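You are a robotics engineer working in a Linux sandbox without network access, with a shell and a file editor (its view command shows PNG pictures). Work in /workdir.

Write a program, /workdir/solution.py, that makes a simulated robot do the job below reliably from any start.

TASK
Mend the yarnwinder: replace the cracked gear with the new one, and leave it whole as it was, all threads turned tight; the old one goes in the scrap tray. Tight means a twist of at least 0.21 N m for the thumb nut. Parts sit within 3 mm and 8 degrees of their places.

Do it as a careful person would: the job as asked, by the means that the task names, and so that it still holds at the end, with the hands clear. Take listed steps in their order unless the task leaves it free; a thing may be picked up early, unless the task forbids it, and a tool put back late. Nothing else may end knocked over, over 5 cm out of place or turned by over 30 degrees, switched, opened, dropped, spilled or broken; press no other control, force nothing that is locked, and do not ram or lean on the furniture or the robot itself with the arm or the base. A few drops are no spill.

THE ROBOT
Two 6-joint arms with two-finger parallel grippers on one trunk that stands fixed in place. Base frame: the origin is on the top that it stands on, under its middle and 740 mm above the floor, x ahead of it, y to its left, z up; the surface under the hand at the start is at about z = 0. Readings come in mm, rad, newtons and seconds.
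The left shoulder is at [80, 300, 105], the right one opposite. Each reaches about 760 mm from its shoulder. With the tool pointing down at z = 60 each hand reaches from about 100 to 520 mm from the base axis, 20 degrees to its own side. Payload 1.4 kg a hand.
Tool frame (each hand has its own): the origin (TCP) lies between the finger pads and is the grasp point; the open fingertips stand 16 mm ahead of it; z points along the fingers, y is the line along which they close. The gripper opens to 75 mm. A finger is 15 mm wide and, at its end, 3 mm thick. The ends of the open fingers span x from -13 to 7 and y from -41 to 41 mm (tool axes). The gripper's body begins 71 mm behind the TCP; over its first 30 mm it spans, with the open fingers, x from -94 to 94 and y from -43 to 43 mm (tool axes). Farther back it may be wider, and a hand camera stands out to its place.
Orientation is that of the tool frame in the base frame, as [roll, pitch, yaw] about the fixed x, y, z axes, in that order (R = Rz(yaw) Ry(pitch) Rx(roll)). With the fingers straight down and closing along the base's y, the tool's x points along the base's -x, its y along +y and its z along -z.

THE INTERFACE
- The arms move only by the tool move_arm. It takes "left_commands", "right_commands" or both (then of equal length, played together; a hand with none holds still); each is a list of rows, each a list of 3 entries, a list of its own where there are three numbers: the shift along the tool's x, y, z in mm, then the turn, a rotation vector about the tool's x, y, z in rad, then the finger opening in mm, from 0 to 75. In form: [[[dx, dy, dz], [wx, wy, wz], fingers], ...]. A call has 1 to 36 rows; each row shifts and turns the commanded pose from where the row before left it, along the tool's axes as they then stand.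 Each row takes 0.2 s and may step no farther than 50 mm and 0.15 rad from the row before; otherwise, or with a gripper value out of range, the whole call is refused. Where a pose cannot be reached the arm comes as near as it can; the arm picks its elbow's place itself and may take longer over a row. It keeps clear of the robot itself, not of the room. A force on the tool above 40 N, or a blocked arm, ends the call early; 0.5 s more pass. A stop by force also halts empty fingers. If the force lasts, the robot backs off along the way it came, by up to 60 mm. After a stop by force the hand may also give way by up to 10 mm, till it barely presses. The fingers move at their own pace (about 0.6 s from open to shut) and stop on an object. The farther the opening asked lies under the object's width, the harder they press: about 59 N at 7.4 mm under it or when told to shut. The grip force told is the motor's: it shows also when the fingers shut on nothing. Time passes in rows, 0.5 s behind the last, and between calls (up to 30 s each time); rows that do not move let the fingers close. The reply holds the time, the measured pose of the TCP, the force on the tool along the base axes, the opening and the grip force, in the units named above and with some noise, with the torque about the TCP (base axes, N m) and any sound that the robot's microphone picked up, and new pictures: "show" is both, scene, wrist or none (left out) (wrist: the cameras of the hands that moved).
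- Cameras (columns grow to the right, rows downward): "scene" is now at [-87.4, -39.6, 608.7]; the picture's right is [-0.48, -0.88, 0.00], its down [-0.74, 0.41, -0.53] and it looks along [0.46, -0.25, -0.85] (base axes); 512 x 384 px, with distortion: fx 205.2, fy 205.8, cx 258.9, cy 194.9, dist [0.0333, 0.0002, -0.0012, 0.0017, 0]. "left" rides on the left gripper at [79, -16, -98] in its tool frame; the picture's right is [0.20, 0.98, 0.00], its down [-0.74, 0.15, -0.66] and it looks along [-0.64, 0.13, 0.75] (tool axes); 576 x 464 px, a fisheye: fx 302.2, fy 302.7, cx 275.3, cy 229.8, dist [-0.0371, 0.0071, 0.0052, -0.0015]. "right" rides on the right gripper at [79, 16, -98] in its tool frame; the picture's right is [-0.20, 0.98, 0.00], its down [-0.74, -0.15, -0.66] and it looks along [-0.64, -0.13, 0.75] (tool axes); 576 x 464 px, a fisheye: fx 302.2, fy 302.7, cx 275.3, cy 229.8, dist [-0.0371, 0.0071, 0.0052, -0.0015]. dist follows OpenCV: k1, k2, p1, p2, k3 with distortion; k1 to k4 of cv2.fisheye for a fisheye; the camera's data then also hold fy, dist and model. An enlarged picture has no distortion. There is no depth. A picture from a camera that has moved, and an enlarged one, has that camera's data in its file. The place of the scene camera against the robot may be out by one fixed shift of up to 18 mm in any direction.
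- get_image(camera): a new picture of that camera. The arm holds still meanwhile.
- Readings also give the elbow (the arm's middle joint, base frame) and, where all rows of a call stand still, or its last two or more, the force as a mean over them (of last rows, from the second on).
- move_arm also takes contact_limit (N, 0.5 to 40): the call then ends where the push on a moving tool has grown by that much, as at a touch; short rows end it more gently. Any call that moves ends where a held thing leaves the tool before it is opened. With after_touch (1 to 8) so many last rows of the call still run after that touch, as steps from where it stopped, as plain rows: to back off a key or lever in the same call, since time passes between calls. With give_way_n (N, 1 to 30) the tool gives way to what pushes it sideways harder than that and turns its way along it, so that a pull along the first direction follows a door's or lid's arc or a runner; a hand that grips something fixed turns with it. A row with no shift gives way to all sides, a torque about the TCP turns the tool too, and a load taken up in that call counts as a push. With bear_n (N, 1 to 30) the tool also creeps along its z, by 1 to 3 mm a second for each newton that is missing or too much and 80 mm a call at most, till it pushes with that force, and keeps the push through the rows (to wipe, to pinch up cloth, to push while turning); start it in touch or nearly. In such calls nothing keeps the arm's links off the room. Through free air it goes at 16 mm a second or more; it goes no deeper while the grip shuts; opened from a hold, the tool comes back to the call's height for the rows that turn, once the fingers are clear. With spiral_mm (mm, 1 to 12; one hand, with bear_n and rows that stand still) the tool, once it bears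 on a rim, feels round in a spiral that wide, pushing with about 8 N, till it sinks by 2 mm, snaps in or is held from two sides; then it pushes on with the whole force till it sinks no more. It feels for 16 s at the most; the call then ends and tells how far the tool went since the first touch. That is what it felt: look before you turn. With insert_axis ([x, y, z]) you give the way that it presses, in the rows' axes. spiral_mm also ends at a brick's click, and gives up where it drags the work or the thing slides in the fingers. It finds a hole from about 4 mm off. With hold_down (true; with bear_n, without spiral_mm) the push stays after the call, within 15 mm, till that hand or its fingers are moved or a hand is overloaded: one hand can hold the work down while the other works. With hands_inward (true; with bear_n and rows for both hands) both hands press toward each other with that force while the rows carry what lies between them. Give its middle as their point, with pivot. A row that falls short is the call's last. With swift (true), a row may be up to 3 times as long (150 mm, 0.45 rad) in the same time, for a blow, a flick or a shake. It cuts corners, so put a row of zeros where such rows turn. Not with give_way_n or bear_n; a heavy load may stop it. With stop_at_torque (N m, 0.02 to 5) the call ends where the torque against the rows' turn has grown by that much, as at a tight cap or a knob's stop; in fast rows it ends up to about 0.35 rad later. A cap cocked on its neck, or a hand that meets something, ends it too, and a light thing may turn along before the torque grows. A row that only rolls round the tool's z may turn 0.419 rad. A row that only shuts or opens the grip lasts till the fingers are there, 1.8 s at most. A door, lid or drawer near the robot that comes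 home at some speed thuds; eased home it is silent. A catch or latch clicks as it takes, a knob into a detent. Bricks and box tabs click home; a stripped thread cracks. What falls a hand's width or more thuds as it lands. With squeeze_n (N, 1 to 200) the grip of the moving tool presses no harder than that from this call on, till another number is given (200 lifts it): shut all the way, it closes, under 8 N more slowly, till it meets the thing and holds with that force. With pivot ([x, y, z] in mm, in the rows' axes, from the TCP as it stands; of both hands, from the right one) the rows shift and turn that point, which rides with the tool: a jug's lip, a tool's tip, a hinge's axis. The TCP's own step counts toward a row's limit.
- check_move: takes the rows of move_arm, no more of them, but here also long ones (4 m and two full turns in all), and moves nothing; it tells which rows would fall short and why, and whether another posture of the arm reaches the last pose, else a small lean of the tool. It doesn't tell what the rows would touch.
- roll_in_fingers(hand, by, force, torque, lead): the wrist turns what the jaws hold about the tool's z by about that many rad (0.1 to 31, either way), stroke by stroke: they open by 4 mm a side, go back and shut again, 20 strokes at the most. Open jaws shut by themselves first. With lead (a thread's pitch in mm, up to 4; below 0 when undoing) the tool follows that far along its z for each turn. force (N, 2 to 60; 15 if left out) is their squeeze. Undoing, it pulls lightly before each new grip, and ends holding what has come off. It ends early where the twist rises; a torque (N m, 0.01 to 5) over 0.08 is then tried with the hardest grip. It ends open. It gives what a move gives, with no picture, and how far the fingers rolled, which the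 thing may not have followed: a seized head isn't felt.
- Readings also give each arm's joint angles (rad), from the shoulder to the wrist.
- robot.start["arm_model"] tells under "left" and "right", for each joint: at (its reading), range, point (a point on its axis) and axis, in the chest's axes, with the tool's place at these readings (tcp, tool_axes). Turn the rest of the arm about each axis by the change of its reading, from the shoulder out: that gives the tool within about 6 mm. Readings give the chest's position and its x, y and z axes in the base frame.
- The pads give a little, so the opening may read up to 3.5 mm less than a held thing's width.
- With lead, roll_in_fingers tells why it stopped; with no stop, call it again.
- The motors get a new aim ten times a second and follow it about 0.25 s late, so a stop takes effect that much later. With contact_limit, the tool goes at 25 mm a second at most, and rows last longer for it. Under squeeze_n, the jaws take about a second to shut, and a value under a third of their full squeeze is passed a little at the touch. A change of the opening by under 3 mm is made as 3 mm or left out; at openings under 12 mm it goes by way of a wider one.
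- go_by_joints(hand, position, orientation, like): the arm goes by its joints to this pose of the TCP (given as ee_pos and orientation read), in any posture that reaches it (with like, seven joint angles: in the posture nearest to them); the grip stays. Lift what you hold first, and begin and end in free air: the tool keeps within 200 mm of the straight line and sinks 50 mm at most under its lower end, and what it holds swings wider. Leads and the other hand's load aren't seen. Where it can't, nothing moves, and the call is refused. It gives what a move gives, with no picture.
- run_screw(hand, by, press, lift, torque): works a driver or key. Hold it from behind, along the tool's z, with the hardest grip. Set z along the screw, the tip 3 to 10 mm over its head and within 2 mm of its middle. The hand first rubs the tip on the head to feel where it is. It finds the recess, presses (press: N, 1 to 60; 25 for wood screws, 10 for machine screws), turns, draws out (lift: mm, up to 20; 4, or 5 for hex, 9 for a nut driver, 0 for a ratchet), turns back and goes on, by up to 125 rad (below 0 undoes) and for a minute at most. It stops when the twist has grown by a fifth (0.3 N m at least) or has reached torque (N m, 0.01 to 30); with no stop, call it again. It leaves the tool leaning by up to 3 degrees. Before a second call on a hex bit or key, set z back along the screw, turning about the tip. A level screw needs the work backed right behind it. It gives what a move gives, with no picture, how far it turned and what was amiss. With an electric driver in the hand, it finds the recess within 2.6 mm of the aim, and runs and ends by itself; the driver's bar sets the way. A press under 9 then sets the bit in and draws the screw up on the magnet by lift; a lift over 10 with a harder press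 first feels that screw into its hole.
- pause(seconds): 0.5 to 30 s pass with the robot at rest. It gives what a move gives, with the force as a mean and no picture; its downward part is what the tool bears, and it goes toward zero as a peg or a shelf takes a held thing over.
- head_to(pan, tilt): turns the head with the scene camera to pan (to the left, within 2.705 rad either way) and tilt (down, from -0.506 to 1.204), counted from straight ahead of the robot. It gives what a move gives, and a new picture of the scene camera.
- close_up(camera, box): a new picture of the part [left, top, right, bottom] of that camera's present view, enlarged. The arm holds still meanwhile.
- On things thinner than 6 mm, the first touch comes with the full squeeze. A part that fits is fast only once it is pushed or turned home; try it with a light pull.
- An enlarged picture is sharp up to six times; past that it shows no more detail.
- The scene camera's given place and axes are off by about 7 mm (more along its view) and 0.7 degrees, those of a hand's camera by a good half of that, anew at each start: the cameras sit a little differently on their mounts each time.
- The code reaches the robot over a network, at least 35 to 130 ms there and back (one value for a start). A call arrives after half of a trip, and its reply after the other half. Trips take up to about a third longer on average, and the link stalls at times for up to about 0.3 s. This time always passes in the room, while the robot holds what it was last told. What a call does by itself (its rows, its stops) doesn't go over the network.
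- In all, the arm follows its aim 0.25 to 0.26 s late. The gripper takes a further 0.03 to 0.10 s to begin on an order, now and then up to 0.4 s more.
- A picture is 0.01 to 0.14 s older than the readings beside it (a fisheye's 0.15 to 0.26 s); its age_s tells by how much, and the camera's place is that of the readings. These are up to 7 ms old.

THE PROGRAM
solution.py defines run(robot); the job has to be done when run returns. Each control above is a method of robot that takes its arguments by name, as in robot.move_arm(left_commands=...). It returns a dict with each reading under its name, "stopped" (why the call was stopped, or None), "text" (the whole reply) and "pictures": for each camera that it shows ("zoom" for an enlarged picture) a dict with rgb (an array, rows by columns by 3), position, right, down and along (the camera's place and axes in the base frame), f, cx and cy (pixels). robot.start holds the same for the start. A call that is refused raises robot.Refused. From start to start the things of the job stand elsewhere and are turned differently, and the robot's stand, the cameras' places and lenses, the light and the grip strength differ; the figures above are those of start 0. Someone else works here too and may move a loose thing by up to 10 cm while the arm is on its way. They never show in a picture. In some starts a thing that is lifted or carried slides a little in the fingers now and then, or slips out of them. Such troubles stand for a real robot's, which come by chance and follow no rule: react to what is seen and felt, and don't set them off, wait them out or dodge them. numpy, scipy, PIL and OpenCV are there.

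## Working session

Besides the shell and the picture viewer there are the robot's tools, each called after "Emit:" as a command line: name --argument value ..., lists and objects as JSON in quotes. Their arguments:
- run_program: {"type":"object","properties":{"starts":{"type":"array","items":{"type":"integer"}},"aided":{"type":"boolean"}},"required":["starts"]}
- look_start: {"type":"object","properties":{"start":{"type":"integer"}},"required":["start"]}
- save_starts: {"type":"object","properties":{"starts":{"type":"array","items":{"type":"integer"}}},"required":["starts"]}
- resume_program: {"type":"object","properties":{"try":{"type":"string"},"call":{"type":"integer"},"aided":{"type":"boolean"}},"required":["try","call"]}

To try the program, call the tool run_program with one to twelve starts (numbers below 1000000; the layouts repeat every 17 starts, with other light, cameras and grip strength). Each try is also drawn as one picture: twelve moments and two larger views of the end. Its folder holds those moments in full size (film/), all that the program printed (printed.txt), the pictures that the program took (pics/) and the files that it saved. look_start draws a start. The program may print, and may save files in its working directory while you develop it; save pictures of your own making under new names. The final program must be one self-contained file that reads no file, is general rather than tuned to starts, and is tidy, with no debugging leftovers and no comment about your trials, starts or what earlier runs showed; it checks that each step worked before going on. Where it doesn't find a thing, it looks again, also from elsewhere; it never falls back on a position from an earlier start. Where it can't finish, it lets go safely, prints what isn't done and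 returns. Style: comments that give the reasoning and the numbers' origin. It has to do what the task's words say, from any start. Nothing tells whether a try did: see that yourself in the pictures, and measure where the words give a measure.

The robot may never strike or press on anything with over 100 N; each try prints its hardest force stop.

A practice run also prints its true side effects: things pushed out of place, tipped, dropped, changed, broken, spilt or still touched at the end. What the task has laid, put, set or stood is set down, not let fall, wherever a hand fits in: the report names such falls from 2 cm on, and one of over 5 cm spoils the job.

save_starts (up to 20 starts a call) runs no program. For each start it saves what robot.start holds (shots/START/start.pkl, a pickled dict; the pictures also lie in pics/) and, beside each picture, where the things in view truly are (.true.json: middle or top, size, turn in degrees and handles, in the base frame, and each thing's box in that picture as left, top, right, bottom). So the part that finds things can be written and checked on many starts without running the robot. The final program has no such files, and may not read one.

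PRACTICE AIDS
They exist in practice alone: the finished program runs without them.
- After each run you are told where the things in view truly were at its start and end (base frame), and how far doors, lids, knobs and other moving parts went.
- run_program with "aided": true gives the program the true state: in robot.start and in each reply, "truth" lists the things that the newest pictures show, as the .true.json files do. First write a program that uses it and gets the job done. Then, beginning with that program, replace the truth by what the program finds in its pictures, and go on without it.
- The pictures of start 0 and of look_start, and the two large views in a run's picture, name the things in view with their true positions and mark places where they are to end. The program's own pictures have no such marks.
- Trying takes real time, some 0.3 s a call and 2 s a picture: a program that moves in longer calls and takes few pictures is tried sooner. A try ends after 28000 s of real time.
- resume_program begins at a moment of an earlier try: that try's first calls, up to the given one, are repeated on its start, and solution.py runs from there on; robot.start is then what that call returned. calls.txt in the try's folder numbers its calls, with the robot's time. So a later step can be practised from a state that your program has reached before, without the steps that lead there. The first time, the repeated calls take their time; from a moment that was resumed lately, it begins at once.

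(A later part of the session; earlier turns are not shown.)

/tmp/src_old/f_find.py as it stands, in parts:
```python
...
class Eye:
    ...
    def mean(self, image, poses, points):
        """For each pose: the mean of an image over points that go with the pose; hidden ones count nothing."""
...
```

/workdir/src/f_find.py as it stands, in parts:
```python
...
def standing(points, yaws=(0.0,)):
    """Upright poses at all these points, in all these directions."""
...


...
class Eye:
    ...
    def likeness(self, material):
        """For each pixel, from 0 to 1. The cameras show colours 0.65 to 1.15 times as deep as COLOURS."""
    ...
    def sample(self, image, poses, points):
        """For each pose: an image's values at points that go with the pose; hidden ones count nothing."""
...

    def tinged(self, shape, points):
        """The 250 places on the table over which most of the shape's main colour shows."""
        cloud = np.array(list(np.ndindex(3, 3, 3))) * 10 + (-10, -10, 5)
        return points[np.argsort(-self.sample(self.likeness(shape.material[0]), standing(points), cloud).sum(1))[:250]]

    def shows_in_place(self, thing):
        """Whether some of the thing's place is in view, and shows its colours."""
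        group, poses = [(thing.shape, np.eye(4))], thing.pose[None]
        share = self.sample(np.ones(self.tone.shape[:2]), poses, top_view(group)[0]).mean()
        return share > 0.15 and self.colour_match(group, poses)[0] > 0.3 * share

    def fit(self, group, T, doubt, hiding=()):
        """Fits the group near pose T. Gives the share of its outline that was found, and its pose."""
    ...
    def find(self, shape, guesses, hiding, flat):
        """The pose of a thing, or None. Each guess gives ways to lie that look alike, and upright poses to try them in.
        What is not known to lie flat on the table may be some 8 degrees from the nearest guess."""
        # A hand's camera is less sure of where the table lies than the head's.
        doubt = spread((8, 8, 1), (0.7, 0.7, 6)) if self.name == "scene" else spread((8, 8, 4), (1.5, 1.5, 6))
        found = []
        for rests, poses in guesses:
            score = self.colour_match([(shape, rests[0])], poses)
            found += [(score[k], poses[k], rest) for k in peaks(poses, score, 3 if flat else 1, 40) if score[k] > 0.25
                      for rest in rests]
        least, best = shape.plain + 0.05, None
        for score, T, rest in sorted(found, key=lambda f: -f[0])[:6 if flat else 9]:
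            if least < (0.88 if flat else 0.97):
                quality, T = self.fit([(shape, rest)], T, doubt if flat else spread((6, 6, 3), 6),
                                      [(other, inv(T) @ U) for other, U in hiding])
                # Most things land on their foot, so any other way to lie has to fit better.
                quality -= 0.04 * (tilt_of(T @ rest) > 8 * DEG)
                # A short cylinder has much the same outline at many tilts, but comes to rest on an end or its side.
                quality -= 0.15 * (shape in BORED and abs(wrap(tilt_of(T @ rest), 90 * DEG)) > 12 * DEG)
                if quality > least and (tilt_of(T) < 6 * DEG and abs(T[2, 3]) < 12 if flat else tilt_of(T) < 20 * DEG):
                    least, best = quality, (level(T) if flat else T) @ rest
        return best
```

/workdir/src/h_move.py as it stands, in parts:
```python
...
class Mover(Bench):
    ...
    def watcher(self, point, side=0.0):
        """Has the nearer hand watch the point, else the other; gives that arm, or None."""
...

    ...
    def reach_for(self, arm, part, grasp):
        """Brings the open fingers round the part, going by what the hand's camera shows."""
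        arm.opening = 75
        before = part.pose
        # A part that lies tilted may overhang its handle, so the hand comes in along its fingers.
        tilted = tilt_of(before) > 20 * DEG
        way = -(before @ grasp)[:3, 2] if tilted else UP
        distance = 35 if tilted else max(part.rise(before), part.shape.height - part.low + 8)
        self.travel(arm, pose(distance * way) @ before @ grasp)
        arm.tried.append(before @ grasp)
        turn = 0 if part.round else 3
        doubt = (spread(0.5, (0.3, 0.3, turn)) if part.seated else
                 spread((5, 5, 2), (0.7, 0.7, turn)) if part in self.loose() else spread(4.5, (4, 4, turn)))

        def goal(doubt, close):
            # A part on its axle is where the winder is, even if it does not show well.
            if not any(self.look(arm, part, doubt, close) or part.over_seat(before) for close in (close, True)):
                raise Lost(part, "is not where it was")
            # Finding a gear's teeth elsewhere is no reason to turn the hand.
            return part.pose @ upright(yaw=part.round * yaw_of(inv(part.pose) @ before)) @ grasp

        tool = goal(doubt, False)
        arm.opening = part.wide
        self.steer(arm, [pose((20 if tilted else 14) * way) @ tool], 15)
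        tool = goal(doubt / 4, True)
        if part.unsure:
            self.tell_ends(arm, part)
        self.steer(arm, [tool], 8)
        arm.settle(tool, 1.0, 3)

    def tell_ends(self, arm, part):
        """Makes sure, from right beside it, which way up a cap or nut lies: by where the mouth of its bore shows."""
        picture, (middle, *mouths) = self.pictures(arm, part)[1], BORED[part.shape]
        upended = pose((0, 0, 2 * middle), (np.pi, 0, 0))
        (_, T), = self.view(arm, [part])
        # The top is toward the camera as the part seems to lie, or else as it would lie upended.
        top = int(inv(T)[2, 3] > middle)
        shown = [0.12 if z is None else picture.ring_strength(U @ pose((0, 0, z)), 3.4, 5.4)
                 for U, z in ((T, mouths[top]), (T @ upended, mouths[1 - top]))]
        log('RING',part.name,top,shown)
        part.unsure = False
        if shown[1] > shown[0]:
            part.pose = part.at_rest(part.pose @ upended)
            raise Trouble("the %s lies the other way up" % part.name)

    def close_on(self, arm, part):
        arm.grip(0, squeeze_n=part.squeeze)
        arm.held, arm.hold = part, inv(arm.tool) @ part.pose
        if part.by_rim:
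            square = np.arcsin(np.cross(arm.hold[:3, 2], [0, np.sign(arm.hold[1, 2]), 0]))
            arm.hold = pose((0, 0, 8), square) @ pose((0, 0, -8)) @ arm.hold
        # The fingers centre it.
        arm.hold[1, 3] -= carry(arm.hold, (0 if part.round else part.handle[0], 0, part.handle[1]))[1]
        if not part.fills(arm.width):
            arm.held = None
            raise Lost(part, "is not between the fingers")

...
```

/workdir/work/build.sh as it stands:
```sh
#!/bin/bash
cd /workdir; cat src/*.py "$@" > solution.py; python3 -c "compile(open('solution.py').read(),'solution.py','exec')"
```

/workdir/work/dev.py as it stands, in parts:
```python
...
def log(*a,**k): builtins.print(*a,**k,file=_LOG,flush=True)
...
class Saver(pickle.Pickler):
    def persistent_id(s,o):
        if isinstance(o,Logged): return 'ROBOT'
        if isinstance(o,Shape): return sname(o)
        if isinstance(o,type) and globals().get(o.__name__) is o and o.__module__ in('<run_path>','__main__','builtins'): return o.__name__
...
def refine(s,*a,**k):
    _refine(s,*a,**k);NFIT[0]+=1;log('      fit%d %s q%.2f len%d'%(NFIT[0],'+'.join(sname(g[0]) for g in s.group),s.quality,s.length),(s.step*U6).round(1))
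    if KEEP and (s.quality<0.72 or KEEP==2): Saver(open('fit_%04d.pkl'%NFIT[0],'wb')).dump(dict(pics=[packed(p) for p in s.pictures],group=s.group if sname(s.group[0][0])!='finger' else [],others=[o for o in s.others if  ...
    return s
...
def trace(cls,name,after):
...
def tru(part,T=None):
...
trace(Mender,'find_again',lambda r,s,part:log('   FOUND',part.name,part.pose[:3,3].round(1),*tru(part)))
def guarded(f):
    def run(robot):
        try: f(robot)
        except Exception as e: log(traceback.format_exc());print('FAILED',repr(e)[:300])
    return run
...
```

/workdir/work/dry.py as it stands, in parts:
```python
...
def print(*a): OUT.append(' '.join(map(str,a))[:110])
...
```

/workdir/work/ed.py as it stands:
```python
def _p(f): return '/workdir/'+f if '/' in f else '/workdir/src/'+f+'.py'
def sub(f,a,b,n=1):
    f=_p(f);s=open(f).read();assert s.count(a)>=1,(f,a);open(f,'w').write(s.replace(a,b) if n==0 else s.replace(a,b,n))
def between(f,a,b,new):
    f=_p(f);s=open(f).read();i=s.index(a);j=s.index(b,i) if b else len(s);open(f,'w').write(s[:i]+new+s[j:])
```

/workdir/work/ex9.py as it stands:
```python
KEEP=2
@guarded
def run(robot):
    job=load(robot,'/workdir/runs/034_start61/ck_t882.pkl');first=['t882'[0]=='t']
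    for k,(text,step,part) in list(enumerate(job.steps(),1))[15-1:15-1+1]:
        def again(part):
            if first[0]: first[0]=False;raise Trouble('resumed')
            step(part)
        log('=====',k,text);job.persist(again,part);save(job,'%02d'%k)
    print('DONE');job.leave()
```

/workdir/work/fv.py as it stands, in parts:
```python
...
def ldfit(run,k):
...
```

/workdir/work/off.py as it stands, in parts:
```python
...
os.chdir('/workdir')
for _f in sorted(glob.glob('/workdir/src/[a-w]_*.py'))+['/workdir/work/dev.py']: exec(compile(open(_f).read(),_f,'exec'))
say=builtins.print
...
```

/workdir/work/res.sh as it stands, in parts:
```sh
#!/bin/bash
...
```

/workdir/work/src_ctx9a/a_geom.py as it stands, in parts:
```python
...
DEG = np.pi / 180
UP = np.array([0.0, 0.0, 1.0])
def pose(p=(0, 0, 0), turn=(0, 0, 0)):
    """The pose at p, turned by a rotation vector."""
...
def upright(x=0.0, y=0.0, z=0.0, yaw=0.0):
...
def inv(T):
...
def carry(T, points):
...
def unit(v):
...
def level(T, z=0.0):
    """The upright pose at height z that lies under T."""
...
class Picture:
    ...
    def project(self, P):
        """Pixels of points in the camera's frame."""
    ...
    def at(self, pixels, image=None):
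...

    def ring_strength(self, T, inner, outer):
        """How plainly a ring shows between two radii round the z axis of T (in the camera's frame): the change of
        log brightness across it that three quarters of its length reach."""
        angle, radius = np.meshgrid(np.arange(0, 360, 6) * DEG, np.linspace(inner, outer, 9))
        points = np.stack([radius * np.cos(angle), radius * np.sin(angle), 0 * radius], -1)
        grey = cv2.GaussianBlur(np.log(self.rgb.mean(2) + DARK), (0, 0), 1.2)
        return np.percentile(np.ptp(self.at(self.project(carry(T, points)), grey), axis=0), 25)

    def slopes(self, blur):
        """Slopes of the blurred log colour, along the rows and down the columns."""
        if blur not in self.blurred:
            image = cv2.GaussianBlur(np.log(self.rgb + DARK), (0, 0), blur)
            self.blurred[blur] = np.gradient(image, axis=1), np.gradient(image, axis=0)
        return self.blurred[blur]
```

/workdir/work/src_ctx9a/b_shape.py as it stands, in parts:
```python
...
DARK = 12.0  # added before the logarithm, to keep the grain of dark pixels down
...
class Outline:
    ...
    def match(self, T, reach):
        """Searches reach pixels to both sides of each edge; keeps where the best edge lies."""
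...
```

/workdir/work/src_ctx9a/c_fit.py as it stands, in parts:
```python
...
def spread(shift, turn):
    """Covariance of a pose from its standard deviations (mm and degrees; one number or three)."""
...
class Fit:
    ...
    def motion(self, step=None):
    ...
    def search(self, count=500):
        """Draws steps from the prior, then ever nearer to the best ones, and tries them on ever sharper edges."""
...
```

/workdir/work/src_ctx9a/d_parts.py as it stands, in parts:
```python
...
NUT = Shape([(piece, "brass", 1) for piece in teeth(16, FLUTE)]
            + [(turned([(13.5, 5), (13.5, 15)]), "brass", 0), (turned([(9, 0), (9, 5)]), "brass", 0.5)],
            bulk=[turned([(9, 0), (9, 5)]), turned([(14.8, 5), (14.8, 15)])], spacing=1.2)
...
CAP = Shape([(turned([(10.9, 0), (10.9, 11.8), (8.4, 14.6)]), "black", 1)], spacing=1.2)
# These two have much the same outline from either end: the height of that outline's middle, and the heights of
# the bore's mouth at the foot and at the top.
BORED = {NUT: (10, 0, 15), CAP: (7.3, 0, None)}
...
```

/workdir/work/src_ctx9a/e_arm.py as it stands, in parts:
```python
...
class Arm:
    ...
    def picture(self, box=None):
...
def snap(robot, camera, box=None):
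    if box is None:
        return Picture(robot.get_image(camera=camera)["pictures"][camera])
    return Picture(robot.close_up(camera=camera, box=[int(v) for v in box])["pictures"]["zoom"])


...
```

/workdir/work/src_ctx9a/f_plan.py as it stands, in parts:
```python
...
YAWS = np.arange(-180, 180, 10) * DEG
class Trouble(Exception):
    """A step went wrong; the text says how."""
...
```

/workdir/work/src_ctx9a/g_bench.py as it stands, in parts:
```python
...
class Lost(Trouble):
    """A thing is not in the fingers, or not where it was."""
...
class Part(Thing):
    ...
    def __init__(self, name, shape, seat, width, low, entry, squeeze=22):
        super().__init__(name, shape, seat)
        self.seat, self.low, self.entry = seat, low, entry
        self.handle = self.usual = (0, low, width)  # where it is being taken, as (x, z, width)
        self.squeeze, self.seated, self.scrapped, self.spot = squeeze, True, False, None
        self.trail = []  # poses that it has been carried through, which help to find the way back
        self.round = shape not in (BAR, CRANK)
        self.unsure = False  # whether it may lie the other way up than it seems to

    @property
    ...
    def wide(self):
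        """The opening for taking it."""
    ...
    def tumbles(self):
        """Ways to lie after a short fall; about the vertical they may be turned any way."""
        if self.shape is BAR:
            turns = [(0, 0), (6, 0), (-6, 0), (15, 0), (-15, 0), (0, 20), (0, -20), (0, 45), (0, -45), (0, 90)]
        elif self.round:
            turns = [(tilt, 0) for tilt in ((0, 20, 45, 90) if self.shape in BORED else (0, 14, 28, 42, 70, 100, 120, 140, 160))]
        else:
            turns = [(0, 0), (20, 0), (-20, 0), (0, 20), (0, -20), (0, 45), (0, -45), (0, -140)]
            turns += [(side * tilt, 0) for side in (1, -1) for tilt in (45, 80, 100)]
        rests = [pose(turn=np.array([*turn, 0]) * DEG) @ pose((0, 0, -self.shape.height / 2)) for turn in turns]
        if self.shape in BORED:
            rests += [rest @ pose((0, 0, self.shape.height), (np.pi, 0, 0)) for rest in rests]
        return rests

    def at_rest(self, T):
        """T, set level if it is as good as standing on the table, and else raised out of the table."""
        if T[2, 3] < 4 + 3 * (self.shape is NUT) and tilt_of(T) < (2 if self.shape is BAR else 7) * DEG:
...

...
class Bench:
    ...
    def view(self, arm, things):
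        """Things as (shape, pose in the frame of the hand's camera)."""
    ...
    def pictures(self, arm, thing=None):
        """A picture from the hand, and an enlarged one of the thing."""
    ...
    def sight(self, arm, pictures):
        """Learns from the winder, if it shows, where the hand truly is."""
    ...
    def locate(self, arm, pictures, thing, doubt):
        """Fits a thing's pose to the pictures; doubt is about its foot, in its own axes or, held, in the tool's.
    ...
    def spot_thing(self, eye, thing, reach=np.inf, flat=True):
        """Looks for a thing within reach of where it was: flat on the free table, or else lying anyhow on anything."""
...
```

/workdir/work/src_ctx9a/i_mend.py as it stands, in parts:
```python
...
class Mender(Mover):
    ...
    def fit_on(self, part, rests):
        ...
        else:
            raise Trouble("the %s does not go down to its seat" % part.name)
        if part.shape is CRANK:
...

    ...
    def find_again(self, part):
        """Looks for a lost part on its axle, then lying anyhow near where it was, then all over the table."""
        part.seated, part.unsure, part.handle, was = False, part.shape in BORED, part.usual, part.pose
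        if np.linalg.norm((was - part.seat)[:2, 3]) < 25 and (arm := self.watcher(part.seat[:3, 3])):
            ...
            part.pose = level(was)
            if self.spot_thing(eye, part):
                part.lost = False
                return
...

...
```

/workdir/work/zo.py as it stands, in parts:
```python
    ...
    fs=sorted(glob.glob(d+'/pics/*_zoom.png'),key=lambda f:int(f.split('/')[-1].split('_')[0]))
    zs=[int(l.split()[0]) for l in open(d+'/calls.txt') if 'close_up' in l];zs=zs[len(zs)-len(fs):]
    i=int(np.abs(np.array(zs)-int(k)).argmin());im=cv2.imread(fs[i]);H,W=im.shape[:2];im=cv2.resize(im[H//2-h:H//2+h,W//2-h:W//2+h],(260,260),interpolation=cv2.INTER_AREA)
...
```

View /workdir/work/a.png

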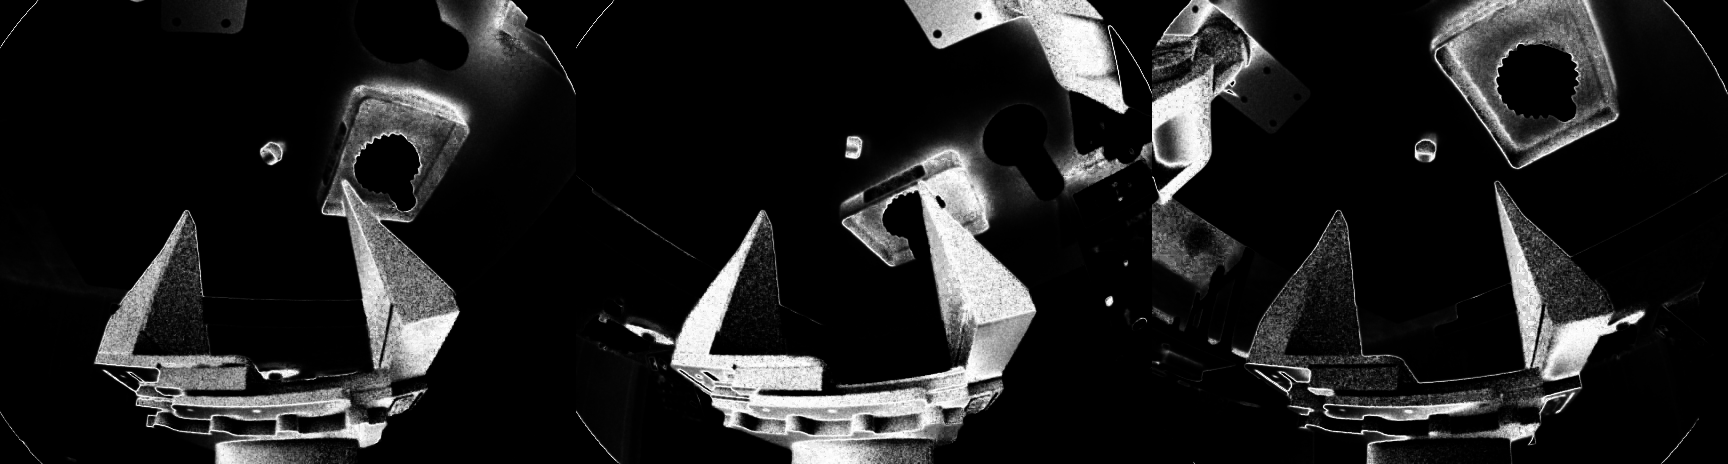

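```bash
cd /workdir; cut -c1-200 runs/038_start61/log.txt | grep  "RING\|FOUND\|PRINT\|close_on\|axle cap at" | sed -n 18,44p; python3 work/zo.py 130 038_start61:907 038_start61:915 $(grep -B1 RING runs/038_start61/log.txt | grep -o "#[0-9]*" | tail -n +2 | head -4 | sed 's/#//' | awk '{print "038_start61:"$1+2}')
```

```text
PRINT Setback: the axle cap is not where it was.
   LOST axle cap at [ 139. -502.    0.]
   FOUND axle cap [ 141.5 -503.6    0. ] est-true [ 1.3 -3.5 -3.7] yaw -147.1/47 tilt 0.0/84
      #1092 axle cap at [ 139.1 -503.6   -0.7] est-true [-1.2 -3.5 -4.4] yaw -147.1/47 tilt 0.1/84
      #1095 axle cap at [ 139.3 -504.5   -0.7] est-true [-1.  -4.4 -4.4] yaw -147.1/47 tilt 0.2/84
RING axle cap 1 [0.12, np.float32(0.044782817)]
   close_on   #1100 t1744 r [ 139.3 -502.6   17.1] yaw -96 lean 10 r-c [-0.3  0.  -0.7 -0.  -0.1  0.1] F [ 0. -0.  1.] Mz -0.03 w 22.8
      #1103 axle cap at [ 138.8 -506.8   39.5] est-true [-1.6 -5.6 -4.2] yaw -147.1/47 tilt 1.1/87
      #1106 axle cap at [220.3 -70.9 102.9] est-true [ 5.1  0.4 -1.8] yaw -30.5/165 tilt 0.8/87
      #1111 axle cap at [221.1 -66.2 100.3] est-true [ 6.   0.1 -1.4] yaw -30.1/165 tilt 0.7/86
      #1128 axle cap at [223.2 -64.4 105.4] est-true [ 5.   0.7 -2.3] yaw -30.5/164 tilt 1.5/87
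      #1131 axle cap at [221.6 -65.  101.2] est-true [ 5.5  0.2 -2.5] yaw -29.9/165 tilt 0.9/86
      #1136 axle cap at [220.7 -67.4 100.3] est-true [ 5.5  0.9 -2.4] yaw -29.7/165 tilt 1.0/85
      #1155 axle cap at [221.9 -66.6 104.3] est-true [ 4.8  0.6 -2.4] yaw -30.5/164 tilt 0.8/85
      #1158 axle cap at [220.5 -66.4 100.4] est-true [ 5.4  0.9 -2.3] yaw -29.9/164 tilt 0.4/85
      #1161 axle cap at [221.1 -66.7 100.1] est-true [ 5.   0.5 -2.6] yaw -29.8/164 tilt 0.5/85
      #1181 axle cap at [222.8 -66.1 104.2] est-true [ 4.6  0.1 -2.5] yaw -30.3/164 tilt 1.0/85
PRINT Setback: the axle cap does not go down to its seat.
      #1184 axle cap at [222.6 -66.4 110.7] est-true [ 5.4  0.7 -2. ] yaw -30.4/164 tilt 1.6/85
      #1188 axle cap at [234.   80.9  37.8] est-true [ 3.4  0.1 -0.9] yaw -29.3/164 tilt 0.4/84
      #1193 axle cap at [235.8  81.6   0. ] est-true [ 4.2 -0.3 -3.7] yaw -29.5/166 tilt 0.1/87
      #1198 axle cap at [236.   79.5  -0.1] est-true [ 4.4 -2.4 -3.8] yaw -29.5/166 tilt 0.2/87
      #1201 axle cap at [236.6  79.1   0. ] est-true [ 5.  -2.7 -3.7] yaw -29.5/166 tilt 0.2/87
   close_on   #1204 t1891 r [236.   80.2  18.6] yaw -19 lean 10 r-c [ 0.7  0.6  0.3 -0.1 -0.1 -0.1] F [-0.  1.  1.] Mz 0.0 w 19.9
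      #1207 axle cap at [236.9  79.9  37.2] est-true [ 6.2 -2.9 -3.5] yaw -29.4/155 tilt 0.3/88
      #1210 axle cap at [223.1 -69.1 102.3] est-true [ 5.9  3.2 -4.4] yaw 29.2/-146 tilt 0.8/87
      #1214 axle cap at [220.5 -67.6  99.9] est-true [ 5.5  2.7 -3.8] yaw 29.9/-145 tilt 0.4/87
```

View /workdir/work/a.png

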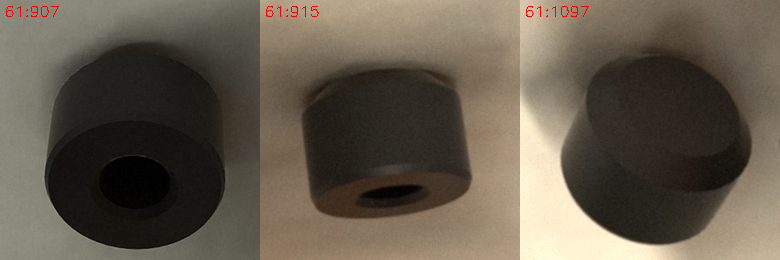

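```bash
cd /workdir; cat > work/t23.py <<'EOF'
import sys,os,re,glob;sys.path.insert(0,'/workdir/work');os.chdir('/workdir/work')
from fv import *
def dark(p,T,inner=2.2,outer=(6.3,7.8)):
    angle,radius=np.meshgrid(np.arange(0,360,10)*DEG,[0.7,1.5,2.3,6.3,7,7.7])
    pts=np.stack([radius*np.cos(angle),radius*np.sin(angle),0*radius],-1)
    v=p.at(p.project(carry(T,pts)),cv2.GaussianBlur(np.log(p.rgb.mean(2)+DARK),(0,0),1.2))
    return np.percentile(v[3:],25)-np.mean(v[:3])
rows=[]
for r in sorted(glob.glob('/workdir/runs/0[23]*')):
    if not os.path.exists(r+'/log.txt'): continue
    L=open(r+'/log.txt').read().split('\n');n=0
    for i,l in enumerate(L):
        m=re.match(r'\s+fit(\d+) (CAP|NUT) q([\d.]+)',l)
        if m and os.path.exists(r+'/fit_%04d.pkl'%int(m[1])) and ' at [' in L[i+1] and 'NOT' not in L[i+1]:
            t=re.search(r'tilt ([\d.]+)/(\d+)',L[i+1]);z=float(re.search(r'at \[(.*?)\]',L[i+1])[1].split()[2])
            if not t or z>20: continue
            f=ldfit(os.path.basename(r),m[1])
            if len(f.pictures)<2: continue
            sh,T=f.group[0];T=f.motion()@T;p=f.pictures[1];middle,*mouths=BORED[sh];up=pose((0,0,2*middle),(np.pi,0,0));top=int(inv(T)[2,3]>middle)
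            H=((T,mouths[top]),(T@up,mouths[1-top]))
            n+=1
            if n<9: print(os.path.basename(r),m[1],m[2],'q',m[3],'est/true tilt',t[1],t[2],'dist %d'%np.linalg.norm(T[:3,3]),'face %d'%(np.arccos(abs(unit(inv(T)[:3,3])[2]))/DEG),'ring',[None if z is None else round(float(p.ring_strength(U@pose((0,0,z)),3.4,5.4)),2) for U,z in H],'dark',[None if z is None else round(float(dark(p,U@pose((0,0,z)))),2) for U,z in H])
EOF
python3 work/t23.py
```

```text
020_start15 50 CAP q 0.64 est/true tilt 0.4 62 dist 157 face 13 ring [None, 0.14] dark [None, 0.52]
022_start15 4 NUT q 0.93 est/true tilt 0.3 0 dist 145 face 56 ring [0.34, 0.01] dark [0.86, -0.02]
022_start15 15 NUT q 0.93 est/true tilt 0.6 0 dist 290 face 35 ring [0.35, 0.01] dark [0.59, -0.28]
022_start15 17 NUT q 0.89 est/true tilt 1.2 0 dist 284 face 37 ring [0.45, 0.01] dark [0.84, 0.18]
023_start18 120 NUT q 0.66 est/true tilt 9.1 2 dist 429 face 56 ring [0.04, 0.23] dark [-0.17, 0.99]
023_start30 243 NUT q 0.67 est/true tilt 0.0 0 dist 159 face 40 ring [0.52, 0.03] dark [0.79, -0.31]
025_start15 4 CAP q 1.00 est/true tilt 0.1 0 dist 142 face 55 ring [None, 0.01] dark [None, -0.03]
025_start15 15 CAP q 0.96 est/true tilt 3.6 180 dist 287 face 32 ring [None, 0.21] dark [None, 0.82]
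025_start15 17 CAP q 0.92 est/true tilt 2.2 180 dist 287 face 34 ring [None, 0.31] dark [None, 1.35]
033_start39 4 CAP q 1.00 est/true tilt 0.0 0 dist 150 face 56 ring [None, 0.01] dark [None, -0.13]
033_start39 26 CAP q 0.97 est/true tilt 2.4 0 dist 288 face 37 ring [None, 0.01] dark [None, -0.01]
033_start39 28 CAP q 1.00 est/true tilt 2.1 0 dist 285 face 37 ring [None, 0.01] dark [None, -0.01]
033_start39 32 NUT q 0.99 est/true tilt 0.0 0 dist 153 face 56 ring [0.26, 0.02] dark [0.78, -0.01]
033_start39 39 NUT q 0.92 est/true tilt 131.1 0 dist 275 face 23 ring [0.01, 0.01] dark [-0.36, 0.57]
033_start39 41 NUT q 0.77 est/true tilt 139.2 0 dist 273 face 39 ring [0.01, 0.02] dark [0.0, 0.51]
033_start39 44 NUT q 0.90 est/true tilt 138.7 0 dist 143 face 12 ring [0.04, 0.05] dark [0.02, -0.01]
033_start39 45 NUT q 0.87 est/true tilt 41.4 0 dist 159 face 10 ring [0.05, 0.04] dark [0.0, 0.02]
034_start59 230 CAP q 0.61 est/true tilt 0.0 0 dist 157 face 40 ring [None, 0.02] dark [None, -0.03]
035_start65 32 NUT q 0.76 est/true tilt 179.4 180 dist 274 face 48 ring [0.56, 0.05] dark [0.77, -0.02]
035_start65 34 NUT q 0.86 est/true tilt 179.8 180 dist 273 face 48 ring [0.44, 0.06] dark [0.73, 0.02]
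037_start65 15 NUT q 0.82 est/true tilt 179.8 180 dist 276 face 48 ring [0.34, 0.06] dark [0.68, -0.08]
037_start65 17 NUT q 0.85 est/true tilt 179.4 180 dist 274 face 48 ring [0.35, 0.08] dark [0.63, -0.06]
038_start61 9 CAP q 0.97 est/true tilt 4.2 180 dist 290 face 31 ring [None, 0.36] dark [None, 1.28]
038_start61 11 CAP q 0.99 est/true tilt 1.5 180 dist 290 face 34 ring [None, 0.49] dark [None, 1.52]
038_start61 15 CAP q 0.96 est/true tilt 0.1 180 dist 152 face 39 ring [None, 0.14] dark [None, 0.64]
038_start61 19 CAP q 0.89 est/true tilt 179.2 180 dist 158 face 73 ring [0.16, None] dark [1.18, None]
038_start61 163 CAP q 0.73 est/true tilt 0.2 84 dist 157 face 41 ring [None, 0.04] dark [None, -0.04]
038_start61 194 CAP q 0.69 est/true tilt 0.2 87 dist 159 face 40 ring [None, 0.05] dark [None, -0.18]
038_start61 225 CAP q 0.71 est/true tilt 0.1 84 dist 159 face 41 ring [None, 0.03] dark [None, -0.13]
038_start61 257 CAP q 0.75 est/true tilt 0.2 84 dist 158 face 41 ring [None, 0.05] dark [None, -0.12]
```

```bash
cd /workdir; cat > /tmp/e.py <<'EOF'
exec(open('/workdir/work/ed.py').read())
between('a_geom','    def ring_strength','    def slopes','''    def darkness(self, T):
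        """By how much (log brightness) a spot 5 mm wide at T, in the camera's frame, is darker than a ring 14 mm wide."""
        angle, radius = np.meshgrid(np.arange(0, 360, 10) * DEG, [0.7, 1.5, 2.3, 6.3, 7, 7.7])
        points = np.stack([radius * np.cos(angle), radius * np.sin(angle), 0 * radius], -1)
        grey = self.at(self.project(carry(T, points)), cv2.GaussianBlur(np.log(self.rgb.mean(2) + DARK), (0, 0), 1.2))
        return np.percentile(grey[3:], 25) - grey[:3].mean()

''')
between('d_parts','# These two have much the same outline','CRANK = ','''# These two have much the same outline however they lie; this is the height of that outline's middle.
STUBBY = {NUT: 10, CAP: 7.3}
''')
between('f_find',"                # A short cylinder has much","                if quality > least","")
sub('g_bench','''        self.unsure = False  # whether it may lie the other way up than it seems to
''','')
sub('g_bench','if self.shape in BORED else','if self.shape in STUBBY else')
between('g_bench','        rests = [pose(turn=np.array([*turn, 0])','    def at_rest','''        return [pose(turn=np.array([*turn, 0]) * DEG) @ pose((0, 0, -self.shape.height / 2)) for turn in turns]

    def lookalikes(self):
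        """Its pose, and those that a single view could take for it: upended, on either end, or on its side."""
        if self.shape not in STUBBY:
            return [self.pose]
        middle = STUBBY[self.shape] * UP
        point, over = carry(self.pose, middle), pose(turn=(np.pi, 0, 0))
        poses = [self.pose @ pose(middle) @ over, pose(point), pose(point) @ over]
        poses += [upright(*point, yaw * DEG) @ pose(turn=(np.pi / 2, 0, 0)) for yaw in range(0, 360, 24)]
        return [self.pose] + [T @ pose(-middle) for T in poses]

    def wrong_end(self, picture, T):
        """From 0 to 1: how badly the end that faces the camera matches. The mouth of a bore is darker than its rim
        by 0.6 or more; the cap has none at its top."""
        facing = unit(inv(T)[:3, 3] - STUBBY.get(self.shape, 0) * UP)[2]
        if self.shape not in STUBBY or abs(facing) < 0.2:
            return 0.0
        dark = np.clip(picture.darkness(T @ pose((facing > 0) * self.shape.height * UP)) / 0.6, 0, 1)
        return dark if facing > 0 and self.shape is CAP else 1 - dark

''')
sub('h_move','''        if part.unsure:
            self.tell_ends(arm, part)
''','')
between('h_move','    def tell_ends','    def close_on','')
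sub('i_mend','part.seated, part.unsure, part.handle, was = False, part.shape in BORED, part.usual, part.pose','part.seated, part.handle, was = False, part.usual, part.pose')
between('i_mend','''            if self.spot_thing(eye, part):
                part.lost = False''','    def persist','''            flat = self.spot_thing(eye, part)
            if flat and part.shape not in STUBBY:
                part.lost = False
                return
            if (flat or self.spot_thing(eye, part, flat=False)) and self.confirm(part, 0):
                return
        part.pose = level(was)
        raise Trouble("the %s is nowhere to be seen" % part.name)

    def confirm(self, part, side):
        """One view leaves open how far off a part is and which way it lies, so it has to show from two of three sides."""
        rivals = [(0.0, 0, T, spread(6, 5)) for T in part.lookalikes()]
        for turn in (0, 0.6, -0.6):
            if arm := self.watcher(carry(part.pose, part.shape.corners).mean(0), side + turn):
                pictures = self.pictures(arm, part)
                self.sight(arm, pictures)
                for k, (score, views, part.pose, doubt) in enumerate(rivals):
                    if quality := self.locate(arm, pictures, part, doubt):
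                        quality -= 0.3 * part.wrong_end(pictures[1], self.view(arm, [part])[0][1])
                        rivals[k] = score + quality, views + 1, part.pose, part.doubt + spread(1.5, 1)
                _, views, part.pose, _ = max(rivals, key=lambda rival: rival[0])
                part.lost = views < 2
        part.pose = part.at_rest(part.pose)
        return not part.lost

''')
sub('i_mend','''            raise Trouble("the %s does not go down to its seat" % part.name)''','''            raise Lost(part, "does not go down to its seat")''')
between('f_find','    def tinged','    def shows_in_place','''    def tinged(self, shape, points):
        """The 250 places on the table over which most of the shape's main colour shows, and least of it all round."""
        image, poses = self.likeness(shape.material[0]), standing(points)
        cloud = np.array(list(np.ndindex(3, 3, 3))) * 10 + (-10, -10, 5)
        ring = np.array([carry(upright(yaw=yaw), (np.ptp(shape.corners, axis=0).max() + 10, 0, 10)) for yaw in YAWS[::4]])
        return points[np.argsort(0.6 * self.sample(image, poses, ring).mean(1) - self.sample(image, poses, cloud).mean(1))[:250]]

''')
EOF
python3 /tmp/e.py; grep -n "BORED\|unsure\|def inspect\|inspect(" src/*.py; work/res.sh 034_start61 t882 15 1; python3 - <<'EOF'
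import re
s=open('/workdir/work/dev.py').read()
if 'CONFIRM' not in s:
    s=s.replace("def guarded(f):","trace(Mender,'confirm',lambda r,s,part,side:log('   CONFIRM',r,part.name,part.pose[:3,3].round(1),*tru(part)))\ndef guarded(f):")
    s=s.replace("if KEEP and (s.quality<0.72 or KEEP==2)","if KEEP and len(s.pictures[0].__dict__.setdefault('kept',[]))<3 and (s.quality<0.72 or KEEP==2) and not s.pictures[0].kept.append(1)")
open('/workdir/work/dev.py','w').write(s)
EOF
work/res.sh 034_start61 t882 15 1; df -h /workdir | tail -1
```

```text
src/h_move.py:151:    def inspect(self, thing, doubt, side=0.0):
src/i_mend.py:374:        if not self.inspect(crank, spread(0.5, (0.5, 0.5, 10))):
/dev/vda        252G   11G   71G  14% /
```

Emit:
resume_program --try "034_start61" --call 882 --aided true

```text
start 61: the program ran to its end; ended at 1890 s after 250 calls; force stops 0; side effects: none; picture: runs/039_start61/film.png
truly, at the start (base frame, mm): new gear middle [91.0, -135.0, 32.0], turned -50.0 degrees; double gear middle [220.0, -130.0, 38.0], turned -90.0 degrees; bridge bar middle [220.0, -130.0, 62.0], turned -90.0 degrees; crank middle [203.0, -78.0, 91.0], turned -90.0 degrees; yarn cone middle [220.0, -175.0, 112.0], turned -90.0 degrees; thumb nut middle [220.0, -5.0, 74.0], turned -90.0 degrees; thumb nut middle [220.0, -255.0, 74.0], turned -90.0 degrees; axle cap middle [220.0, -78.0, 93.0], turned -90.0 degrees; cracked gear middle [220.0, -78.0, 52.0], turned -90.0 degrees; scrap top [260.0, -500.0, 4.0], turned -90.0 degrees; leaflet middle [411.0, -104.0, 133.0], turned -88.0 degrees; scrap tray middle [260.0, -500.0, 14.0], turned -90.0 degrees
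truly, at the end (base frame, mm): new gear middle [220.0, -78.0, 52.0], turned -151.0 degrees; double gear middle [220.0, -130.0, 38.0], turned -125.0 degrees; cone pinion middle [220.0, -175.0, 52.0], turned 162.0 degrees; bridge bar middle [219.0, -129.0, 61.0], turned -90.0 degrees; crank middle [203.0, -77.0, 91.0], turned -92.0 degrees; yarn cone middle [218.0, -357.0, 43.0], turned -91.0 degrees; thumb nut middle [220.0, -5.0, 74.0], turned -91.0 degrees; thumb nut middle [220.0, -255.0, 74.0], turned -170.0 degrees; axle cap middle [220.0, -78.0, 93.0], turned 62.0 degrees; cracked gear middle [261.0, -505.0, 36.0], turned 180.0 degrees; scrap top [260.0, -500.0, 4.0], turned -90.0 degrees; scrap tray middle [260.0, -500.0, 14.0], turned -90.0 degrees; leaflet middle [415.0, -104.0, 133.0], turned -88.0 degrees
#883 Setback: resumed.
#1012 Setback: the axle cap had to be drawn into the open.
#1038 Setback: the axle cap had to be drawn into the open.
#1083 Setback: the axle cap could not be stood up in one go.
#1129 DONE
```

```bash
cd /workdir; cut -c1-200 runs/039_start61/log.txt | grep  "CONFIRM\|PRINT\|close_on\|spot axle\|touch\|bear\|travel" | cut -c1-150 | head -70
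```

```text
PRINT Setback: resumed.
   travel     #886 t1537 l [142.6  96.6 161.1] yaw -64 lean 9 r-c [-0.7  0.4  0.6  0.4 -0.1  0.4] F [ 2. -3.  2.] Mz 0.04 w 75.0
   travel     #890 t1541 l [136.4  94.6 160.9] yaw -60 lean 9 r-c [-0.7  1.4  0.5  0.3  0.1 -0.4] F [ 2. -2.  2.] Mz -0.05 w 75.0
   travel     #896 t1547 l [201.6 106.5 160. ] yaw -110 lean 10 r-c [-0.2  0.8  0.2  0.  -0.1  0.4] F [-3.  2. -3.] Mz 0.03 w 75.0
      #905 spot axle cap by scene: False [183.6  32.    0. ] est-true [-119.5  105.7   -0.7] yaw -31.8/-16 tilt 0.0/0
      #909 spot axle cap by scene: False [183.6  32.    0. ] est-true [-119.5  105.7   -0.7] yaw -31.8/-16 tilt 0.0/0
   travel     #910 t1560 l [200.5 465.2 157. ] yaw 49 lean 9 r-c [ 0.1 -0.8  0.7 -0.1  0.3 -0.4] F [-1. -2. -3.] Mz -0.06 w 75.0
   travel     #912 t1569 r [ 89.7 152.1 135. ] yaw 134 lean 20 r-c [ 0.2 -0.7 -0.1  0.1 -0.   0.1] F [-1. -8. -4.] Mz 0.03 w 74.7
      #914 spot axle cap by right: False [183.6  32.    0. ] est-true [-119.5  105.7   -0.7] yaw -31.8/-16 tilt 0.0/0
      #918 spot axle cap by right: False [183.6  32.    0. ] est-true [-119.5  105.7   -0.7] yaw -31.8/-16 tilt 0.0/0
      #920 spot axle cap by right: False [183.6  32.    0. ] est-true [-119.5  105.7   -0.7] yaw -31.8/-16 tilt 0.0/0
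      #924 spot axle cap by right: False [183.6  32.    0. ] est-true [-119.5  105.7   -0.7] yaw -31.8/-16 tilt 0.0/0
      #925 spot axle cap by left: False [183.6  32.    0. ] est-true [-119.5  105.7   -0.7] yaw -31.8/-16 tilt 0.0/0
      #925 spot axle cap by left: False [183.6  32.    0. ] est-true [-119.5  105.7   -0.7] yaw -31.8/-16 tilt 0.0/0
   travel     #927 t1582 r [ 195.9 -465.3  158.4] yaw -49 lean 10 r-c [-1.7  0.9  1.3  0.1 -0.   0.2] F [-2.  2. -3.] Mz 0.06 w 74.7
      #931 spot axle cap by scene: False [183.6  32.    0. ] est-true [-119.5  105.7   -0.7] yaw -31.8/-16 tilt 0.0/0
      #935 spot axle cap by scene: False [183.6  32.    0. ] est-true [-119.5  105.7   -0.7] yaw -31.8/-16 tilt 0.0/0
   travel     #937 t1596 r [ 95.7 152.  129.2] yaw 133 lean 20 r-c [ 1.5 -0.5 -0.9 -0.1  0.   0. ] F [-1. -8. -3.] Mz 0.05 w 74.7
      #939 spot axle cap by right: False [183.6  32.    0. ] est-true [-119.5  105.7   -0.7] yaw -31.8/-16 tilt 0.0/0
      #943 spot axle cap by right: False [183.6  32.    0. ] est-true [-119.5  105.7   -0.7] yaw -31.8/-16 tilt 0.0/0
      #945 spot axle cap by right: False [183.6  32.    0. ] est-true [-119.5  105.7   -0.7] yaw -31.8/-16 tilt 0.0/0
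      #949 spot axle cap by right: False [183.6  32.    0. ] est-true [-119.5  105.7   -0.7] yaw -31.8/-16 tilt 0.0/0
      #954 spot axle cap by scene: False [183.6  32.    0. ]
      #958 spot axle cap by scene: False [183.6  32.    0. ]
   travel     #960 t1612 r [ 199.7 -395.2  149.7] yaw -35 lean 0 r-c [-1.   0.6  0.4  0.1 -0.   0. ] F [-2.  2. -2.] Mz 0.07 w 74.7
      #964 spot axle cap by right: False [183.6  32.    0. ] est-true [-119.5  105.7   -0.7] yaw -31.8/-16 tilt 0.0/0
      #968 spot axle cap by right: False [183.6  32.    0. ] est-true [-119.5  105.7   -0.7] yaw -31.8/-16 tilt 0.0/0
      #974 spot axle cap by scene: False [183.6  32.    0. ] est-true [-119.5  105.7   -0.7] yaw -31.8/-16 tilt 0.0/0
      #978 spot axle cap by scene: False [183.6  32.    0. ] est-true [-119.5  105.7   -0.7] yaw -31.8/-16 tilt 0.0/0
   travel     #979 t1621 r [ 197.5 -466.6  156.7] yaw -50 lean 10 r-c [-1.   0.3  0.6  0.   0.1 -0.2] F [-1.  3. -3.] Mz -0.02 w 74.7
   travel     #980 t1625 l [380.2 613.  127.7] yaw 47 lean 15 r-c [-6.3 -6.7  0.7 -1.5  1.2  0.6] F [ -6. -14.   5.] Mz 0.25 w 74.5
      #981 spot axle cap by left: False [183.6  32.    0. ] est-true [-119.5  105.7   -0.7] yaw -31.8/-16 tilt 0.0/0
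      #981 spot axle cap by left: False [183.6  32.    0. ] est-true [-119.5  105.7   -0.7] yaw -31.8/-16 tilt 0.0/0
      #984 spot axle cap by scene: False [183.6  32.    0. ] est-true [-119.5  105.7   -0.7] yaw -31.8/-16 tilt 0.0/0
      #988 spot axle cap by scene: False [183.6  32.    0. ] est-true [-119.5  105.7   -0.7] yaw -31.8/-16 tilt 0.0/0
      #994 spot axle cap by scene: True [302.7 -72.4   0. ] est-true [-1.4  0.1 -0.7] yaw -40.5/-16 tilt 0.0/0
   travel     #995 t1636 l [207.8 481.9 141.8] yaw 50 lean 14 r-c [ 3.2  6.  -5.   1.3 -0.9 -0.2] F [3. 1. 1.] Mz 0.03 w 75.0
   travel     #996 t1641 r [ 253.  -119.3  146.4] yaw 42 lean 10 r-c [ 0.4 -1.5 -0.7 -0.3 -0.1 -0.4] F [-1. -1. -1.] Mz 0.0 w 74.7
   travel     #999 t1646 r [ 291.4 -135.5  145.6] yaw 77 lean 10 r-c [ 1.6  0.2 -0.3 -0.  -0.2 -0. ] F [-2. -0. -2.] Mz -0.05 w 74.7
   travel     #1002 t1653 r [237.3 -78.3 146.5] yaw 10 lean 10 r-c [ 0.1  0.2 -0.3  0.1  0.1  0.3] F [-2. -3. -3.] Mz 0.03 w 74.7
   CONFIRM True axle cap [303.4 -72.5   0. ] est-true [-0.7 -0.1 -0.7] yaw 1.1/-16 tilt 0.0/0
   travel     #1005 t1659 r [ 195.8 -467.6  155.6] yaw -51 lean 10 r-c [-1.7 -0.1  0.2  0.   0.3 -0.3] F [-1.  3. -2.] Mz -0.06 w 74.7
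   travel     #1006 t1666 l [296.1 -62.4  57.5] yaw -80 lean 9 r-c [-2.3  3.9 -3.1  0.5 -0.1  0.1] F [-1. -1.  6.] Mz 0.02 w 74.9
   touch      #1010 t1676 l [303.3 -72.4  32.6] yaw -80 lean 10 r-c [0. 0. 0. 0. 0. 0.] F [-4.  7. -2.] Mz -0.01 w 0.0
   bear       #1011 t1680 l [ 292.8 -104.9   30.6] yaw -81 lean 9 r-c [0. 0. 0. 0. 0. 0.] F [-2.  9.  6.] Mz -0.07 w 0.0
PRINT Setback: the axle cap had to be drawn into the open.
   travel     #1015 t1692 l [194.8 465.2 155.4] yaw 50 lean 9 r-c [-2.2 -0.8  0.   0.1  0.5  0.2] F [-2. -3. -3.] Mz 0.04 w 12.0
   travel     #1016 t1696 r [ 223.4 -132.4  158.4] yaw 19 lean 9 r-c [-0.8 -0.8 -0.3 -0.2  0.2 -0.1] F [-2. -2. -3.] Mz -0.04 w 74.7
      #1021 spot axle cap by right: True [ 297.2 -102.7    0.5] est-true [ 0.1 -0.1 -0.2] yaw -178.5/-16 tilt 2.0/0
   travel     #1022 t1700 r [ 233.9 -122.7  149.1] yaw 19 lean 10 r-c [ 0.1 -0.3  0.3 -0.   0.1 -0.2] F [-1. -1.  0.] Mz -0.03 w 74.7
   travel     #1025 t1706 r [ 280.5 -165.7  146.8] yaw 74 lean 10 r-c [ 1.3  0.  -0.  -0.  -0.2 -0. ] F [-3. -1. -2.] Mz -0.05 w 74.7
   travel     #1028 t1713 r [ 229.3 -103.7  148.2] yaw 6 lean 10 r-c [-0.4  0.7 -0.1  0.2 -0.   0.4] F [-2. -2. -2.] Mz 0.01 w 74.7
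   CONFIRM True axle cap [ 296.9 -102.6    0. ] est-true [-0.5 -0.  -0.7] yaw -178.7/-16 tilt 0.0/0
   travel     #1031 t1719 r [ 198.1 -467.   155.9] yaw -51 lean 10 r-c [-0.8  0.2  0.3 -0.   0.2 -0.2] F [-2.  3. -3.] Mz -0.03 w 74.7
   travel     #1032 t1725 l [ 297.6 -102.6   64.8] yaw -89 lean 10 r-c [ 0.8 -0.2  0.1 -0.1 -0.2  0.2] F [-4.  7. -2.] Mz 0.01 w 12.0
   touch      #1036 t1730 l [295.8 -98.7  34.1] yaw -90 lean 9 r-c [0. 0. 0. 0. 0. 0.] F [ 2. -3.  3.] Mz 0.04 w 0.0
   bear       #1037 t1734 l [288.2 -61.4  18.4] yaw -90 lean 9 r-c [0. 0. 0. 0. 0. 0.] F [ 3. -6.  0.] Mz 0.02 w 0.0
PRINT Setback: the axle cap had to be drawn into the open.
   travel     #1041 t1748 l [202.1 465.5 152.2] yaw 49 lean 9 r-c [ 0.8 -0.7 -1.2 -0.2  0.1 -0.3] F [-2. -2. -2.] Mz -0.01 w 12.0
   travel     #1042 t1753 r [ 242.2 -112.1  159.6] yaw 45 lean 9 r-c [-0.2 -1.3  0.1 -0.2  0.2 -0.4] F [-2. -2. -2.] Mz -0.01 w 74.7
   travel     #1048 t1758 r [ 292.  -128.8  158.6] yaw 91 lean 10 r-c [ 0.8  0.6 -0.2  0.1 -0.2 -0.2] F [-4. -1. -3.] Mz -0.06 w 74.7
      #1053 spot axle cap by right: True [294.4 -93.5   9.9] est-true [-1.7  0.3 -0.4] yaw -174.1/-70 tilt 84.6/84
   travel     #1054 t1762 r [ 287.3 -150.3  150.1] yaw 89 lean 10 r-c [-0.4  0.4  0.1 -0.2  0.4  0.1] F [3. 3. 2.] Mz -0.03 w 74.7
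   travel     #1057 t1768 r [ 307.5 -148.8  147.3] yaw 103 lean 10 r-c [ 0.6 -0.2 -0.1  0.  -0.3 -0. ] F [-4. -1. -3.] Mz -0.02 w 74.7
   travel     #1060 t1773 r [ 251.9 -136.9  148.1] yaw 55 lean 10 r-c [-0.1 -0.7  0.   0.1  0.2  0.4] F [3. 2. 2.] Mz 0.02 w 74.7
   CONFIRM True axle cap [296.4 -93.5  10.9] est-true [0.3 0.3 0.5] yaw -172.2/-70 tilt 85.0/84
   travel     #1063 t1780 r [ 199.5 -462.4  153. ] yaw -50 lean 10 r-c [-0.2  2.  -0.9  0.3 -0.1  0.2] F [-2.  3. -3.] Mz 0.03 w 74.7
   travel     #1064 t1787 l [297.3 -75.8  58.9] yaw -82 lean 4 r-c [0.5 2.6 0.4 0.5 0.2 0.3] F [ 3. -6.  4.] Mz 0.02 w 74.9
   close_on   #1071 t1794 l [296.7 -89.6  18.5] yaw -83 lean 5 r-c [ 1.5 -2.  -1.5 -0.1 -0.3 -0.2] F [-1.  2.  3.] Mz -0.03 w 20.5
   travel     #1075 t1808 l [238.   82.3  53.1] yaw 60 lean 34 r-c [ 0.9 -0.6 -2.2  0.2 -0.2  0.1] F [-1. -0.  2.] Mz 0.02 w 20.5
```

```bash
cd /workdir; ls runs/039_start61/pics | head -3; ls runs/039_start61/pics | wc -l; cat > work/pic.py <<'EOF'
"""pic.py RUN CALL... : pictures taken at those calls -> work/a.png"""
import glob,cv2,numpy as np,sys
d='/workdir/runs/'+sys.argv[1]
L=[l.split() for l in open(d+'/calls.txt')];L=[l for l in L if l and l[0].isdigit()]
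ims=[]
for k in sys.argv[2:]:
    out=None
    for cam in ('scene','left','right','zoom'):
        def took(l):
            s=' '.join(l)
            return 'close_up' in s if cam=='zoom' else ('get_image' in s and cam in s) or (cam=='scene' and 'head_to' in s)
        zs=[int(l[0]) for l in L if took(l)]
        fs=sorted(glob.glob(d+'/pics/*_%s.png'%cam),key=lambda f:int(f.split('/')[-1].split('_')[0]))
        if int(k) in zs and len(zs)-zs.index(int(k))<=len(fs): out=fs[zs.index(int(k))-len(zs)]
    im=np.zeros((464,576,3),np.uint8)
    if out: x=cv2.imread(out)[:464];im[:x.shape[0],:x.shape[1]]=x
    cv2.putText(im,k,(4,16),0,0.5,(0,0,255),1);ims.append(im)
while len(ims)>3 and len(ims)%3: ims.append(ims[0]*0)
cv2.imwrite('/workdir/work/a.png',np.vstack([np.hstack(ims[i:i+3]) for i in range(0,len(ims),3)]))
EOF
grep -E "^ *(97[4-9]|98[0-5]|100[5-9]) " runs/039_start61/calls.txt | cut -c1-110
```

```text
1000_right.json
1000_right.png
1001_zoom.json
320
974 1616.3 s close_up
975 1617.0 s close_up
976 1617.1 s close_up
977 1617.2 s close_up
978 1617.3 s close_up
979 1621.3 s move_arm
980 1624.6 s move_arm
981 1624.7 s get_image
982 1626.8 s head_to
983 1626.8 s get_image
984 1627.0 s close_up
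985 1628.0 s close_up
1005 1658.9 s move_arm
1006 1666.3 s move_arm
1007 1666.4 s get_image
1008 1672.2 s move_arm
1009 1674.2 s move_arm
```

```bash
cd /workdir; cat > work/pic.py <<'EOF'
"""pic.py RUN CALL... : pictures taken at those calls -> work/a.png"""
import glob,cv2,numpy as np,sys
ims=[]
for k in sys.argv[2:]:
    fs=glob.glob('/workdir/runs/%s/pics/%03d_*.png'%(sys.argv[1],int(k)));im=np.zeros((464,576,3),np.uint8)
    if fs: x=cv2.imread(fs[0]);x=cv2.resize(x,(464,464)) if x.shape[0]>464 else x;im[:x.shape[0],:x.shape[1]]=x
    cv2.putText(im,k,(4,16),0,0.5,(0,0,255),1);ims.append(im)
while len(ims)>3 and len(ims)%3: ims.append(ims[0]*0)
cv2.imwrite('/workdir/work/a.png',np.vstack([np.hstack(ims[i:i+3]) for i in range(0,len(ims),3)]))
EOF
ls runs/039_start61/pics | grep png | sort -n | sed -n '60,100p' | tr '\n' ' '; python3 work/pic.py 039_start61 971 981 983 1007 1033 1065
```

```text
1016_zoom.png 1017_zoom.png 1018_zoom.png 1019_zoom.png 1020_zoom.png 1023_right.png 1024_zoom.png 1025_zoom.png 1026_zoom.png 1027_zoom.png 1028_zoom.png 1029_zoom.png 1030_zoom.png 1031_scene.png 1032_scene.png 1033_zoom.png 1034_zoom.png 1035_zoom.png 1036_zoom.png 1037_zoom.png 1038_zoom.png 1039_zoom.png 1040_zoom.png 1043_left.png 1044_scene.png 1045_scene.png 1046_zoom.png 1047_zoom.png 1048_zoom.png 1049_zoom.png 1050_zoom.png 1051_scene.png 1052_scene.png 1053_zoom.png 1054_zoom.png 1055_zoom.png 1056_zoom.png 1059_right.png 1060_zoom.png 1062_right.png 1063_zoom.png 
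```

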